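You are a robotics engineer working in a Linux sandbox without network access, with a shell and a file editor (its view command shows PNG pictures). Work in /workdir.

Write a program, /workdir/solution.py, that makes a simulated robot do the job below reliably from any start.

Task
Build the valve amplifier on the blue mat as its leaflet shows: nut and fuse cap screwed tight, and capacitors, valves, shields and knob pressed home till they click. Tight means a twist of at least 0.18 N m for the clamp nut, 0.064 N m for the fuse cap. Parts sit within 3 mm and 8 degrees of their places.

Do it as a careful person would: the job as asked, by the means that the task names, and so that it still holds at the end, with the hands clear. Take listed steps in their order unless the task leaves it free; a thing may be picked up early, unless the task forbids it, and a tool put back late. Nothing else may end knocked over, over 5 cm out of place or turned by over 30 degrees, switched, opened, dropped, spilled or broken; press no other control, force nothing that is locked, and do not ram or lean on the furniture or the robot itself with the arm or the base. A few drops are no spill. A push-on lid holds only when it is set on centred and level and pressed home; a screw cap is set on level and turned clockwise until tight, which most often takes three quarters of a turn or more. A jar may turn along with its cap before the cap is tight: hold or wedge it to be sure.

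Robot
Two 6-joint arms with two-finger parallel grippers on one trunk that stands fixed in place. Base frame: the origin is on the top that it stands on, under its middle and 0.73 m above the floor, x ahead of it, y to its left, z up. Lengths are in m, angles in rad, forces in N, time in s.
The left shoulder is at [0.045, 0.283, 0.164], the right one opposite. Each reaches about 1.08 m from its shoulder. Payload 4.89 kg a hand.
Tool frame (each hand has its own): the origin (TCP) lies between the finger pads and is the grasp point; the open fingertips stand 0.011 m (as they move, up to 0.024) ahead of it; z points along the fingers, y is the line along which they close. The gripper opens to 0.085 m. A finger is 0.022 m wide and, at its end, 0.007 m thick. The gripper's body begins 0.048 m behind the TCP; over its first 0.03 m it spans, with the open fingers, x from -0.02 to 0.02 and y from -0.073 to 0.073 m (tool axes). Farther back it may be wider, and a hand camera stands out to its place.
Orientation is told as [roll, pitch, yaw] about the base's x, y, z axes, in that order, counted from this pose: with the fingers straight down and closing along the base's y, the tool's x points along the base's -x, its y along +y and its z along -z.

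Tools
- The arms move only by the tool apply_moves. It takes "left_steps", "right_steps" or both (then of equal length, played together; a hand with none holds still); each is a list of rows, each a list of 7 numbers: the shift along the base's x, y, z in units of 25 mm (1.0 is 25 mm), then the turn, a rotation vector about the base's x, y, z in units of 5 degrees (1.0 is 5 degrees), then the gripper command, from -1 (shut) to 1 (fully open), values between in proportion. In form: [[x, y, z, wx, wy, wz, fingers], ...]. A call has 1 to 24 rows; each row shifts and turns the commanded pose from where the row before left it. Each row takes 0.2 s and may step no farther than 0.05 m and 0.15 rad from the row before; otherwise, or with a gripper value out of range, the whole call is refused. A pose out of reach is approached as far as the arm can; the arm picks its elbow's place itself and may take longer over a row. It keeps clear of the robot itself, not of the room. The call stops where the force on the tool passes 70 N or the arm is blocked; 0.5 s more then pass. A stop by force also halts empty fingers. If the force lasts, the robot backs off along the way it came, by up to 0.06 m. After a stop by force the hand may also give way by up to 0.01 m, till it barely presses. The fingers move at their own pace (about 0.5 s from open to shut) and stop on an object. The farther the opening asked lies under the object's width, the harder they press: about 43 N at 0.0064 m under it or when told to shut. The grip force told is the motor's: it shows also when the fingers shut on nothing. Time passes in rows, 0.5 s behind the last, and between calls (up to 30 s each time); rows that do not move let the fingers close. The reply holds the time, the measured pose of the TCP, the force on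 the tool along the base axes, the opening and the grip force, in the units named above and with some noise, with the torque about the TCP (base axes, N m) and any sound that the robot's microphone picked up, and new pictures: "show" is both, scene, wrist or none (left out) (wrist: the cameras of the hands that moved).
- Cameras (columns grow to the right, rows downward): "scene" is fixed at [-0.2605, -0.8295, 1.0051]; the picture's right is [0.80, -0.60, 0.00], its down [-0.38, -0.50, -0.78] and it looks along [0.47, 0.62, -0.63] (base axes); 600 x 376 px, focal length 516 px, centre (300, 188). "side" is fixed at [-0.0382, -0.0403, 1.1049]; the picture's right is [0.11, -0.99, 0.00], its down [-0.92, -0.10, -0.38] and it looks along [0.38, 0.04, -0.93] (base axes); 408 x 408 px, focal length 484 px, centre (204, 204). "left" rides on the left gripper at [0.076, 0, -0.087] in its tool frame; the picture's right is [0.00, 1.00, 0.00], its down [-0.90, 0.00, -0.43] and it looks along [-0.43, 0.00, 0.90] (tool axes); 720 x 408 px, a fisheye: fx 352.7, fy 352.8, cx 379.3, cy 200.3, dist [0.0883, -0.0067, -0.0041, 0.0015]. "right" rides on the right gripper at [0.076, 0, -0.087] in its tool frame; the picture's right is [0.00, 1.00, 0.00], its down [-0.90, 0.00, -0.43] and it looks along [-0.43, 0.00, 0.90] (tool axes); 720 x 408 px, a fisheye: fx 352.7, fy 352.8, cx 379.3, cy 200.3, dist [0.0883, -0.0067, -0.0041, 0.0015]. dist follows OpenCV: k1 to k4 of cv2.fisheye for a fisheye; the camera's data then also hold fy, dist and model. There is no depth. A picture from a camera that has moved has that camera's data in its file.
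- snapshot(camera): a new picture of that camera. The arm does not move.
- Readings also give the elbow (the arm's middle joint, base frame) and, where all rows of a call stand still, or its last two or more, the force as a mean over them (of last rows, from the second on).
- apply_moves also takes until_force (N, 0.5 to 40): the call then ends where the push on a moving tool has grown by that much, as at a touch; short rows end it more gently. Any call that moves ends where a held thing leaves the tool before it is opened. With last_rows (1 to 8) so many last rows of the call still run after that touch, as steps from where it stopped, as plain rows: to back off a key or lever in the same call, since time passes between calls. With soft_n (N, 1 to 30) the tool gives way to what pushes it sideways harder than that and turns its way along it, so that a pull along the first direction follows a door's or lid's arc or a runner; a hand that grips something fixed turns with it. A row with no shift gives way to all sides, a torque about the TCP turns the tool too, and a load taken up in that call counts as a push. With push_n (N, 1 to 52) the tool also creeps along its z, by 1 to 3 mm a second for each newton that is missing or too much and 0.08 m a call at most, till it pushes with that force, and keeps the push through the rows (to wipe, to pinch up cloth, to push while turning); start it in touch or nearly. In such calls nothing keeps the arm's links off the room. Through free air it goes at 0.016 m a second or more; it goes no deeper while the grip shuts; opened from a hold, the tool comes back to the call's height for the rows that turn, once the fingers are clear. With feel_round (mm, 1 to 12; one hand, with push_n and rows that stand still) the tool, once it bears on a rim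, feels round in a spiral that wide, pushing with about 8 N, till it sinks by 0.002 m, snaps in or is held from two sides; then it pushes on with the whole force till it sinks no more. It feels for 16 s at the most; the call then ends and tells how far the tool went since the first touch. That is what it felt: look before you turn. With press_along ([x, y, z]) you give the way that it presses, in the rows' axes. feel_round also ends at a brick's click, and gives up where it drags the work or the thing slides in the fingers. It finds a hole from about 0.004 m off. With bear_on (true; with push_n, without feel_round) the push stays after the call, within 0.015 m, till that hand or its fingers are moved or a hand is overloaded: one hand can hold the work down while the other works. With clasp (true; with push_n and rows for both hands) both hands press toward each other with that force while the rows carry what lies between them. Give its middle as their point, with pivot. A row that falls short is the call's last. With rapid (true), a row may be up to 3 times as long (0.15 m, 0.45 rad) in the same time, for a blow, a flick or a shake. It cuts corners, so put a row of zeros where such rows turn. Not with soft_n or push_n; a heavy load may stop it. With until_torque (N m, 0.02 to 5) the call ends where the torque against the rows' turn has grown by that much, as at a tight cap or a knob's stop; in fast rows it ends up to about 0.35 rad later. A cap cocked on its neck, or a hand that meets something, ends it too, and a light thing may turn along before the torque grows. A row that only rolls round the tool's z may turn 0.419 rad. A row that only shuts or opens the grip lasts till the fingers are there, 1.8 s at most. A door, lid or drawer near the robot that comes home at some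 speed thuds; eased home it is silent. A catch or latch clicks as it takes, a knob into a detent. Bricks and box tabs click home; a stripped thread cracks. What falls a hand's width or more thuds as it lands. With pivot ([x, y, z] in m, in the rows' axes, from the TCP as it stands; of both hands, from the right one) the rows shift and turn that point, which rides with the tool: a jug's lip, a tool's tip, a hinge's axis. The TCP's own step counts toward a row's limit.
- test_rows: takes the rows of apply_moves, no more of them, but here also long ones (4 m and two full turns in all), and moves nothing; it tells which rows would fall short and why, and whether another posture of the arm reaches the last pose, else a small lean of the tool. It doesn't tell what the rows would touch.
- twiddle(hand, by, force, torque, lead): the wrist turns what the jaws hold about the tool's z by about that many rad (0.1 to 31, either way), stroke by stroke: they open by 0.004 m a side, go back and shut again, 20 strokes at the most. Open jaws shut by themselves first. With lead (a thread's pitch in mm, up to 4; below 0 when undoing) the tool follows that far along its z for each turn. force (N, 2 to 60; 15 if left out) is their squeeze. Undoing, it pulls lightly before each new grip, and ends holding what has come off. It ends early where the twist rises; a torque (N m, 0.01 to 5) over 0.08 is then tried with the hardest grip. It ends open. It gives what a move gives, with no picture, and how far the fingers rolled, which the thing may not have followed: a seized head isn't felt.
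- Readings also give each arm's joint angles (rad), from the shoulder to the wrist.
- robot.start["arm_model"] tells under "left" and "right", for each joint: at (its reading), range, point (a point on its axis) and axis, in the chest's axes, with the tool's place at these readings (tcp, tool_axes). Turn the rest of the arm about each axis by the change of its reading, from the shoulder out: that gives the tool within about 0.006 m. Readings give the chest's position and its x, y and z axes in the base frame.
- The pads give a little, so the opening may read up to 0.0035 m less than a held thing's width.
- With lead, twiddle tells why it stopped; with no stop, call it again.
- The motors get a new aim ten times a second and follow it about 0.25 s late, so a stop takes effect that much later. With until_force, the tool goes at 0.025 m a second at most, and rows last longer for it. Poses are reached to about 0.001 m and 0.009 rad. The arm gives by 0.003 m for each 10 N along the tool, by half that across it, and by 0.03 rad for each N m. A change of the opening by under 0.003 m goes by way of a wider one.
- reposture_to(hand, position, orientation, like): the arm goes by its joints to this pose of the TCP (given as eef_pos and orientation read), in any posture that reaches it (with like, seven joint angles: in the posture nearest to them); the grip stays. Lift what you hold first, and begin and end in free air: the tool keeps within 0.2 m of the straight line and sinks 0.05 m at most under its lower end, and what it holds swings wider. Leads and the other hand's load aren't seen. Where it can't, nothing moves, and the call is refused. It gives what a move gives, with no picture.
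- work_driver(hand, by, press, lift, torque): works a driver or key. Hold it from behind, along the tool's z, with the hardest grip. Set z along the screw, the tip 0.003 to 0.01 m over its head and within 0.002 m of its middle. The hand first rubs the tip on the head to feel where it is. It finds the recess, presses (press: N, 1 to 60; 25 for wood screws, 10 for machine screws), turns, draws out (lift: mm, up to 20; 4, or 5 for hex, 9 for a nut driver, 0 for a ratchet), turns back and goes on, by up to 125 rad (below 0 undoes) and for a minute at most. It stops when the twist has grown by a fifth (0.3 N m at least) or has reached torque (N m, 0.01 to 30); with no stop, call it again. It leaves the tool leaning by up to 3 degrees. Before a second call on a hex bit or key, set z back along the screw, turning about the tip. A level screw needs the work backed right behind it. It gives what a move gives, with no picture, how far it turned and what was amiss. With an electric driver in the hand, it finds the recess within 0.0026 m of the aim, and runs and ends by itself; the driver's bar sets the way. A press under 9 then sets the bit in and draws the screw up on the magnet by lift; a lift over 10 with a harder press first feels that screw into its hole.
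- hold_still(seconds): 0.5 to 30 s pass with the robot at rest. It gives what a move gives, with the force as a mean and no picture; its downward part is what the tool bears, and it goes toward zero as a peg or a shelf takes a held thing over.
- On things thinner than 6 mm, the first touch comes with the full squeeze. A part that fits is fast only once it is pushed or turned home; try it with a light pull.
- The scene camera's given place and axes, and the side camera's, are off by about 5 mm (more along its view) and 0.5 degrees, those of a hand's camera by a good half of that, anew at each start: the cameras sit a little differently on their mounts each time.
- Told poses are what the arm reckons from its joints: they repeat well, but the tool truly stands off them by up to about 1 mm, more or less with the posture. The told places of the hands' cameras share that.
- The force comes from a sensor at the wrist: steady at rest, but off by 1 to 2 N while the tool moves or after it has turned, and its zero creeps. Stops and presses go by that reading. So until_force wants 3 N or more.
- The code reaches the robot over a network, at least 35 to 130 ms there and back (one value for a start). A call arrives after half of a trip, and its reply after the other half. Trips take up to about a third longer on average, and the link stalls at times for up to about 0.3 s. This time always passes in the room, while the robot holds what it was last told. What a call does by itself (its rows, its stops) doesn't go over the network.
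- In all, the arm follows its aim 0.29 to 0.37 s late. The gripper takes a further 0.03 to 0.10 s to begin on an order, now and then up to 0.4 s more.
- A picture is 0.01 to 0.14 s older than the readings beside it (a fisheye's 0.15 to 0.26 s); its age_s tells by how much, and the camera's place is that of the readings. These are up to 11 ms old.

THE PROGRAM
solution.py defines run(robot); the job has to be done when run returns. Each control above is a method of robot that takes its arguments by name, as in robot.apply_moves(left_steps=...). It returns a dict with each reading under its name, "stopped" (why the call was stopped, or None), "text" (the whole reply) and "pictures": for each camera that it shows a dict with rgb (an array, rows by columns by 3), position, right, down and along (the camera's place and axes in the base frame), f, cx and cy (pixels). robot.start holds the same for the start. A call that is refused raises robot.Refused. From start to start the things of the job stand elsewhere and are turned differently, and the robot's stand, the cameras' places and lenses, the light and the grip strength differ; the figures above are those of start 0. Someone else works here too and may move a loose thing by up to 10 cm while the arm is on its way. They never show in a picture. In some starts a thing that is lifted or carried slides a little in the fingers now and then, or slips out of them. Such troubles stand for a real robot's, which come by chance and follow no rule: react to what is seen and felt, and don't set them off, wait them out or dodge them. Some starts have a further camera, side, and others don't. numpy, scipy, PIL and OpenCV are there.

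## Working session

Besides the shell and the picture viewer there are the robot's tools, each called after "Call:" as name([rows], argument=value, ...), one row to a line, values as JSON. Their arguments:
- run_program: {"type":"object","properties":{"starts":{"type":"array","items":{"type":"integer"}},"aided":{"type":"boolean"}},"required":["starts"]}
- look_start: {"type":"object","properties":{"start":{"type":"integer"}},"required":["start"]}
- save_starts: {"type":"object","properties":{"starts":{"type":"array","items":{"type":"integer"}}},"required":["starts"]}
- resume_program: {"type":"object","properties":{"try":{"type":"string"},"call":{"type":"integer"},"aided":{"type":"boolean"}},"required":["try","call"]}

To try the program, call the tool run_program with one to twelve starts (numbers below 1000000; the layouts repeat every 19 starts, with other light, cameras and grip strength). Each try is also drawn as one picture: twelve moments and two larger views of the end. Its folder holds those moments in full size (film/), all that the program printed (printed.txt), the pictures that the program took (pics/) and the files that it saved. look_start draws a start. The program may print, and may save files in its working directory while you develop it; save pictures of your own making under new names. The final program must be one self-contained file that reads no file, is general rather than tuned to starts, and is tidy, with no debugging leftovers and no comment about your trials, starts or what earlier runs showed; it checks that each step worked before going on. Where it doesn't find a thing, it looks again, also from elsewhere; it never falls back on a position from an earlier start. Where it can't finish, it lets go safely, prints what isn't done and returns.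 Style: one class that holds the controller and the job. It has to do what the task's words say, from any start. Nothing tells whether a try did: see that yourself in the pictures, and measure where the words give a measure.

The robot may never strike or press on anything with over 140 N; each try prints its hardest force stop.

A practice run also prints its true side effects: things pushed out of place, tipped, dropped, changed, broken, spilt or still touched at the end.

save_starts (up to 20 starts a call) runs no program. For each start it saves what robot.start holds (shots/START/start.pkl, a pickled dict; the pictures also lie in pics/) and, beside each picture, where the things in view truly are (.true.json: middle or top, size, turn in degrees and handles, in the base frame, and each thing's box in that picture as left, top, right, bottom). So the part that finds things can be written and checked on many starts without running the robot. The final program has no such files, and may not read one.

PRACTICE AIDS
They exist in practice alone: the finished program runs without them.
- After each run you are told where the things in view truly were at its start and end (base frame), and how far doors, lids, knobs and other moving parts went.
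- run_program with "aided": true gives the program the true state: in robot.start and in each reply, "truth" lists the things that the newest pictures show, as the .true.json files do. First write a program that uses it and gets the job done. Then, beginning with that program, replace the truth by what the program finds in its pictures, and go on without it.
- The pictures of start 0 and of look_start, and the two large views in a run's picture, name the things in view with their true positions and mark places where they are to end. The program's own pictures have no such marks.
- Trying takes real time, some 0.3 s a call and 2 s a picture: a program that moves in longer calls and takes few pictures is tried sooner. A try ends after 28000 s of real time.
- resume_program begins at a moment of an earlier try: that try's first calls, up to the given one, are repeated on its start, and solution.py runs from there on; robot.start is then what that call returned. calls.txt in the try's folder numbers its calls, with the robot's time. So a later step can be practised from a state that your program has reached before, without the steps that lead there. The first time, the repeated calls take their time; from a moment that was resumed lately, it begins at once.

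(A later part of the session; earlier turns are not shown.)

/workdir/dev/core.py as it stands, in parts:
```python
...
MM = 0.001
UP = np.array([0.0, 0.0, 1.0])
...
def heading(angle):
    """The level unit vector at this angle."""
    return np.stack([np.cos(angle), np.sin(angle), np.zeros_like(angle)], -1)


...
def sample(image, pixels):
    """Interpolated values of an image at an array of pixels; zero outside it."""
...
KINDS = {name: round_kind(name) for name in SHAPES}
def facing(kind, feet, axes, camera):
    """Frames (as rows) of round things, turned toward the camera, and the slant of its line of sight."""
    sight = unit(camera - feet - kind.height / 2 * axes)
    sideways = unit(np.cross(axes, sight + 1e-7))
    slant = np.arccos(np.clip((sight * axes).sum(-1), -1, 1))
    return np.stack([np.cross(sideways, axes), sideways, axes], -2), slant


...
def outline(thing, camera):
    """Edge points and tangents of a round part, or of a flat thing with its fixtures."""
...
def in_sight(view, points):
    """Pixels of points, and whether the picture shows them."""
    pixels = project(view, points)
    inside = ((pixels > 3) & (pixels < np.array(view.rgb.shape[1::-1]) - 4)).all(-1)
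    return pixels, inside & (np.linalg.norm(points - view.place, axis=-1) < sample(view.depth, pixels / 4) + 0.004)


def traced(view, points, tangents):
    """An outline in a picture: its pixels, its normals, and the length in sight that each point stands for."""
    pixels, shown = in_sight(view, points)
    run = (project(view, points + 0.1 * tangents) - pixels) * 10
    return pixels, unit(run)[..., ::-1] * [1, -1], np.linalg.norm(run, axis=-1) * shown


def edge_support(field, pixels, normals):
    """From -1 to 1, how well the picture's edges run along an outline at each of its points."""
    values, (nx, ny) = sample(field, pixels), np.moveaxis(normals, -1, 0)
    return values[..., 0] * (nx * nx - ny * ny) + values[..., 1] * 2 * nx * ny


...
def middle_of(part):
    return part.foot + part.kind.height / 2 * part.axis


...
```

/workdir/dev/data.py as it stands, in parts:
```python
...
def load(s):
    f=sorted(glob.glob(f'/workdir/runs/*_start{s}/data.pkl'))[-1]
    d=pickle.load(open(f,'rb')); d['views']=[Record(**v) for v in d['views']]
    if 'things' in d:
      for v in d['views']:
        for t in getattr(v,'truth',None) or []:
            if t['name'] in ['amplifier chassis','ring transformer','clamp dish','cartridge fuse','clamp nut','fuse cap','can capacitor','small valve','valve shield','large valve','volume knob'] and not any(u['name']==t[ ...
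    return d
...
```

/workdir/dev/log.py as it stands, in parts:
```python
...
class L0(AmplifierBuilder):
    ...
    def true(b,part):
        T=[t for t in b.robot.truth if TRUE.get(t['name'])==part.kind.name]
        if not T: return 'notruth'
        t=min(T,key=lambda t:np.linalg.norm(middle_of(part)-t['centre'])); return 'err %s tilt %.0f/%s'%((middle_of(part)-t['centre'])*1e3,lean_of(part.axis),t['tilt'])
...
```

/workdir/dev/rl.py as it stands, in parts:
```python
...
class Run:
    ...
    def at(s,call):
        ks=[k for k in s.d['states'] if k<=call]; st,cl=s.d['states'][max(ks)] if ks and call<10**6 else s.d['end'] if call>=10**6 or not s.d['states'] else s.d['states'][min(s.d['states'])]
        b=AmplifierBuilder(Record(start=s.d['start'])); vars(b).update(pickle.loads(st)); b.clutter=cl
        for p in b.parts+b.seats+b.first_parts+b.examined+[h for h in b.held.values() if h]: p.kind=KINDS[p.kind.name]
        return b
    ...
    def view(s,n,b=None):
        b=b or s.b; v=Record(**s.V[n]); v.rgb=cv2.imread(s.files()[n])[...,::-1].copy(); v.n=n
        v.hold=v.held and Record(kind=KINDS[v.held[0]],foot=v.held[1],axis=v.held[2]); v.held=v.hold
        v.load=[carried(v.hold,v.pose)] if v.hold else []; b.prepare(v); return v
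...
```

View /workdir/pics/a.png

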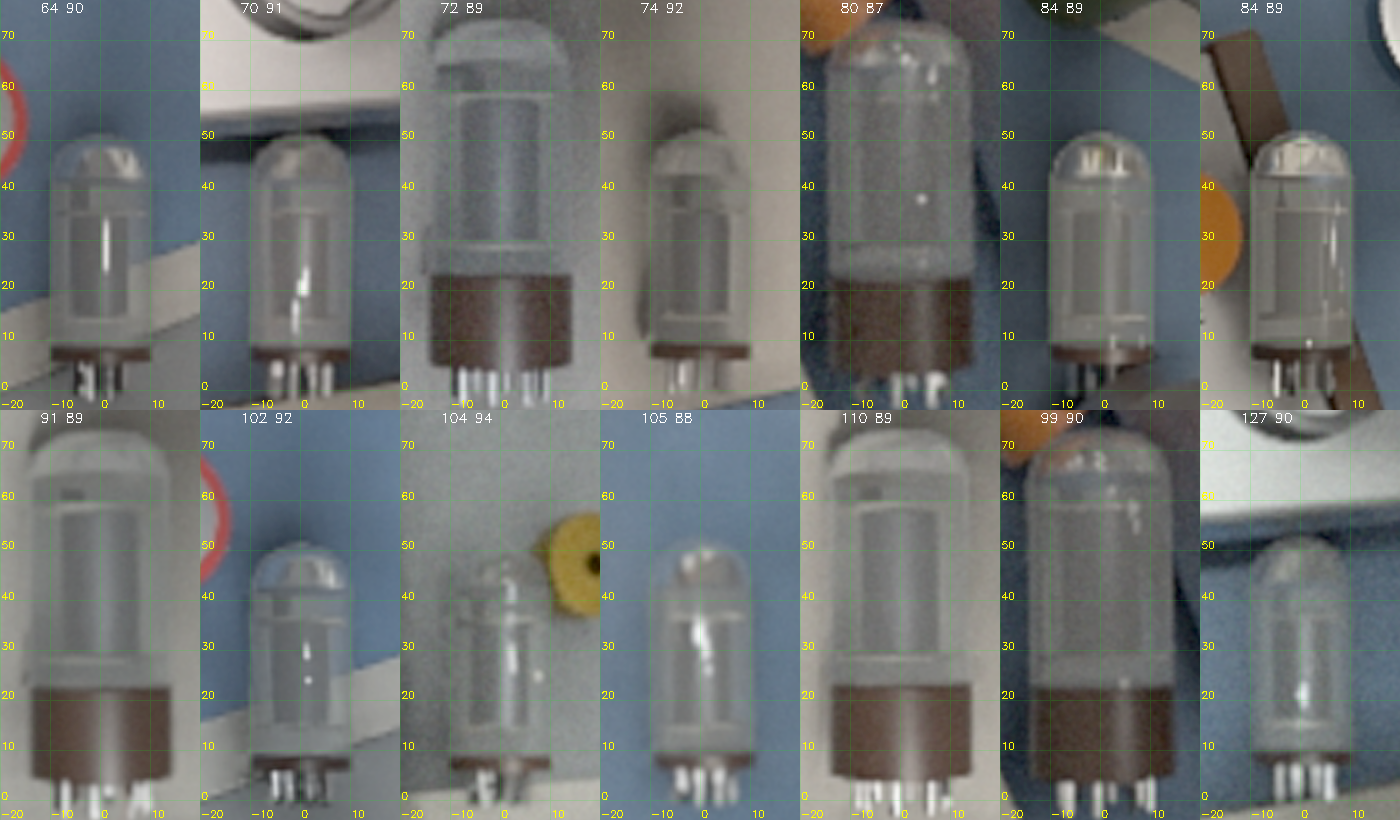

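```bash
cd /workdir/dev; cat > u9.py <<'EOF'
from ex import *
from collections import defaultdict
name=sys.argv[1]; k=KINDS[name]
E=[e for e in pickle.load(open('ex.pkl','rb')) if e.name==name]
keys=['%s r%.1f%s'%(('side',np.hypot(*p[:2])*1e3,'') if t[2] else ('ring',np.hypot(*p[:2])*1e3,' z%.1f'%(p[2]*1e3))) for p,t in zip(k.points,k.tangents)]+['dome']*9
acc=defaultdict(lambda:defaultdict(lambda:np.zeros(2))); tints=defaultdict(list)
def add(tag,vs,p):
    for v in vs:
        px,n,l=traced(v,*outline(p,v.place)); s=edge_support(v.sharp,px,n)
        for key,a,c in zip(keys,s,l): acc[tag][key]+=[a*c,c]
        F,sl=facing(k,p.foot[None],p.axis[None],v.place)
        for z in (7.5,12,25,39):
            px,sh=in_sight(v,p.foot+(np.array([k.radius*heading(a)+z*MM*UP for a in np.array([-.7,0,.7])]))@F[0])
            if 0.3<sl[0]<2.8: tints[tag,z]+=list((sample(v.tint,px)-v.white)[sh])
for run in sorted({e.run for e in E}):
    R=Run(run); b=R.at(0); S=[R.view(n,b) for n,v in enumerate(R.V[:20]) if 'survey' in v['tag'] and 'examine' not in v['tag']]
    for p in b.parts:
        if p.kind is k: add('standS' if p.axis[2]>.9 else 'lyingS',S,p)
    for e in E:
        p=Record(kind=k,foot=e.foot,axis=e.axis)
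        if e.run==run and e.score>0.15 and (e.true and np.linalg.norm(middle_of(p)-e.true['centre'])<.003 or not e.true and e.score<0.35):
            b=R.at(e.call); add('false' if not e.true else 'standC' if e.axis[2]>.9 else 'lyingC',[R.view(n,b) for n in e.ns],p)
print(' '*18,*['%-11s'%t for t in acc])
for key in dict.fromkeys(keys): print('%-18s'%key,*['%.2f (%2.0f%%) '%(a[key][0]/(a[key][1]+1e-9),100*a[key][1]/sum(x[1] for x in a.values())) for a in acc.values()])
for t,v in tints.items(): print(t,np.median(v,0),np.std(v,0))
EOF
OMP_NUM_THREADS=1 python3 u9.py "small valve" & OMP_NUM_THREADS=1 python3 u9.py "large valve" | grep -v "^(" > /tmp/l.txt; wait; cat /tmp/l.txt
```

```text
                   standS      lyingS      lyingC      false       standC     
ring r5.5 z15.0    0.63 ( 7%)  0.23 ( 5%)  0.29 ( 4%)  0.10 ( 7%)  0.61 ( 9%) 
ring r5.5 z36.0    0.17 ( 3%)  0.02 ( 5%)  0.15 ( 8%)  -0.07 ( 3%)  0.00 ( 0%) 
ring r9.0 z14.0    0.60 (12%)  0.52 (11%)  0.32 ( 9%)  0.38 (13%)  0.46 (14%) 
ring r9.0 z15.0    0.54 (16%)  0.41 (14%)  0.25 (11%)  0.35 (15%)  0.45 (17%) 
ring r10.3 z5.5    0.64 (12%)  0.50 (16%)  0.16 (12%)  0.43 (14%)  0.53 (14%) 
ring r10.3 z9.5    0.42 (17%)  0.42 (16%)  0.61 (15%)  0.35 (18%)  0.65 (19%) 
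side r10.3         0.57 ( 2%)  0.69 ( 3%)  0.66 ( 3%)  0.30 ( 2%)  0.74 ( 1%) 
side r10.2         0.48 ( 7%)  0.48 ( 8%)  0.62 (10%)  0.16 ( 7%)  0.74 ( 6%) 
side r9.0          0.38 ( 1%)  0.53 ( 1%)  0.36 ( 1%)  0.13 ( 0%)  0.35 ( 0%) 
side r5.5          0.49 (10%)  0.23 (11%)  0.50 (15%)  0.13 ( 7%)  0.26 ( 3%) 
dome               0.57 (13%)  0.45 (11%)  0.70 (12%)  0.08 (15%)  0.63 (16%) 
('standS', 7.5) [-0.14  0.07 -1.03] [0.1  0.04 0.35]
('standS', 12) [-0.02  0.05 -0.92] [0.05 0.03 0.21]
('standS', 25) [-0.03  0.   -0.45] [0.04 0.03 0.3 ]
('standS', 39) [-0.04  0.   -0.55] [0.05 0.02 0.24]
('lyingS', 7.5) [ 0.04  0.09 -0.82] [0.12 0.17 0.39]
('lyingS', 12) [-0.02  0.03 -0.53] [0.13 0.18 0.26]
('lyingS', 25) [-0.04  0.02 -0.32] [0.14 0.16 0.27]
('lyingS', 39) [-0.03  0.01 -0.4 ] [0.08 0.12 0.24]
('lyingC', 7.5) [ 0.09  0.13 -1.23] [0.07 0.05 0.38]
('lyingC', 12) [-0.04  0.02 -0.57] [0.02 0.02 0.26]
('lyingC', 25) [-0.06  0.02 -0.39] [0.03 0.02 0.19]
('lyingC', 39) [-0.05  0.02 -0.48] [0.04 0.02 0.19]
('false', 7.5) [-0.04  0.02 -0.37] [0.2  0.23 0.63]
('false', 12) [-0.02  0.02 -0.35] [0.23 0.28 0.67]
('false', 25) [-0.03  0.01 -0.41] [0.23 0.29 0.7 ]
('false', 39) [-0.04  0.02 -0.43] [0.19 0.22 0.66]
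('standC', 7.5) [ 0.01  0.02 -0.98] [0.06 0.05 0.48]
('standC', 12) [-0.01  0.04 -0.85] [0.01 0.02 0.15]
('standC', 25) [-0.01 -0.01 -0.47] [0.01 0.02 0.27]
('standC', 39) [-0.02  0.   -0.58] [0.01 0.02 0.28]
                   standS      false       lyingS      lyingC     
ring r7.8 z29.0    0.61 ( 8%)  0.36 ( 3%)  0.14 ( 3%)  0.19 ( 4%) 
ring r7.8 z58.0    0.16 ( 1%)  0.03 ( 5%)  0.16 ( 5%)  0.29 ( 7%) 
ring r12.8 z28.0   0.63 (12%)  0.18 (11%)  0.44 (10%)  0.28 ( 8%) 
ring r12.8 z29.0   0.63 (16%)  0.18 (10%)  0.31 (11%)  0.17 (11%) 
ring r14.4 z6.0    0.69 (14%)  0.41 (13%)  0.43 (18%)  0.37 (12%) 
ring r14.4 z23.5   0.52 (17%)  0.14 (12%)  0.45 (12%)  0.58 (14%) 
side r14.4         0.71 ( 7%)  0.19 ( 9%)  0.72 (10%)  0.76 (10%) 
side r14.2         0.63 ( 6%)  0.08 ( 9%)  0.48 ( 8%)  0.61 ( 8%) 
side r12.8         0.49 ( 0%)  -0.00 ( 1%)  0.39 ( 1%)  0.44 ( 1%) 
side r7.8          0.58 ( 8%)  0.10 (15%)  0.46 (14%)  0.51 (15%) 
dome               0.69 (11%)  0.26 (12%)  0.49 ( 9%)  0.67 (10%) 
```

```bash
cd /workdir; ls dev dev/src; wc -l dev/src/*
```

```text
dev:
aid.py
ba.pkl
ba.py
base0.py
build.sh
cal.pkl
cam.py
collect.py
core.py
data.py
drop.py
ds.py
e1.py
e2.py
e3.py
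e4.py
e5.py
e6.py
e7.py
ed.py
ex.pkl
ex.py
fake.py
log.py
ls.sh
lying.pkl
m1.py
m2.py
m3.py
mont.py
probe.pkl
refine.py
refine2.py
res.py
rl.py
scene20.pkl
scene21.pkl
scene22.pkl
scene23.pkl
scene24.pkl
scene26.pkl
scene27.pkl
scene28.pkl
scene29.pkl
scene31.pkl
scene32.pkl
scene34.pkl
scene36.pkl
scene37.pkl
show.sh
src
t1.py
t2.py
t3.py
t4.py
t5.py
t6.py
t7.py
t8.py
tc.py
tr.py
u1.py
u2.py
u3.py
u4.py
u5.py
u6.py
u7.py
u8.py
u9.py
v3.py

dev/src:
00_head.py
05_models.py
10_geom.py
20_vision.py
30_class.py
40_find.py
50_handle.py
60_job.py
   40 dev/src/00_head.py
  101 dev/src/05_models.py
  196 dev/src/10_geom.py
  364 dev/src/20_vision.py
  303 dev/src/30_class.py
  397 dev/src/40_find.py
  223 dev/src/50_handle.py
  219 dev/src/60_job.py
 1843 total
```

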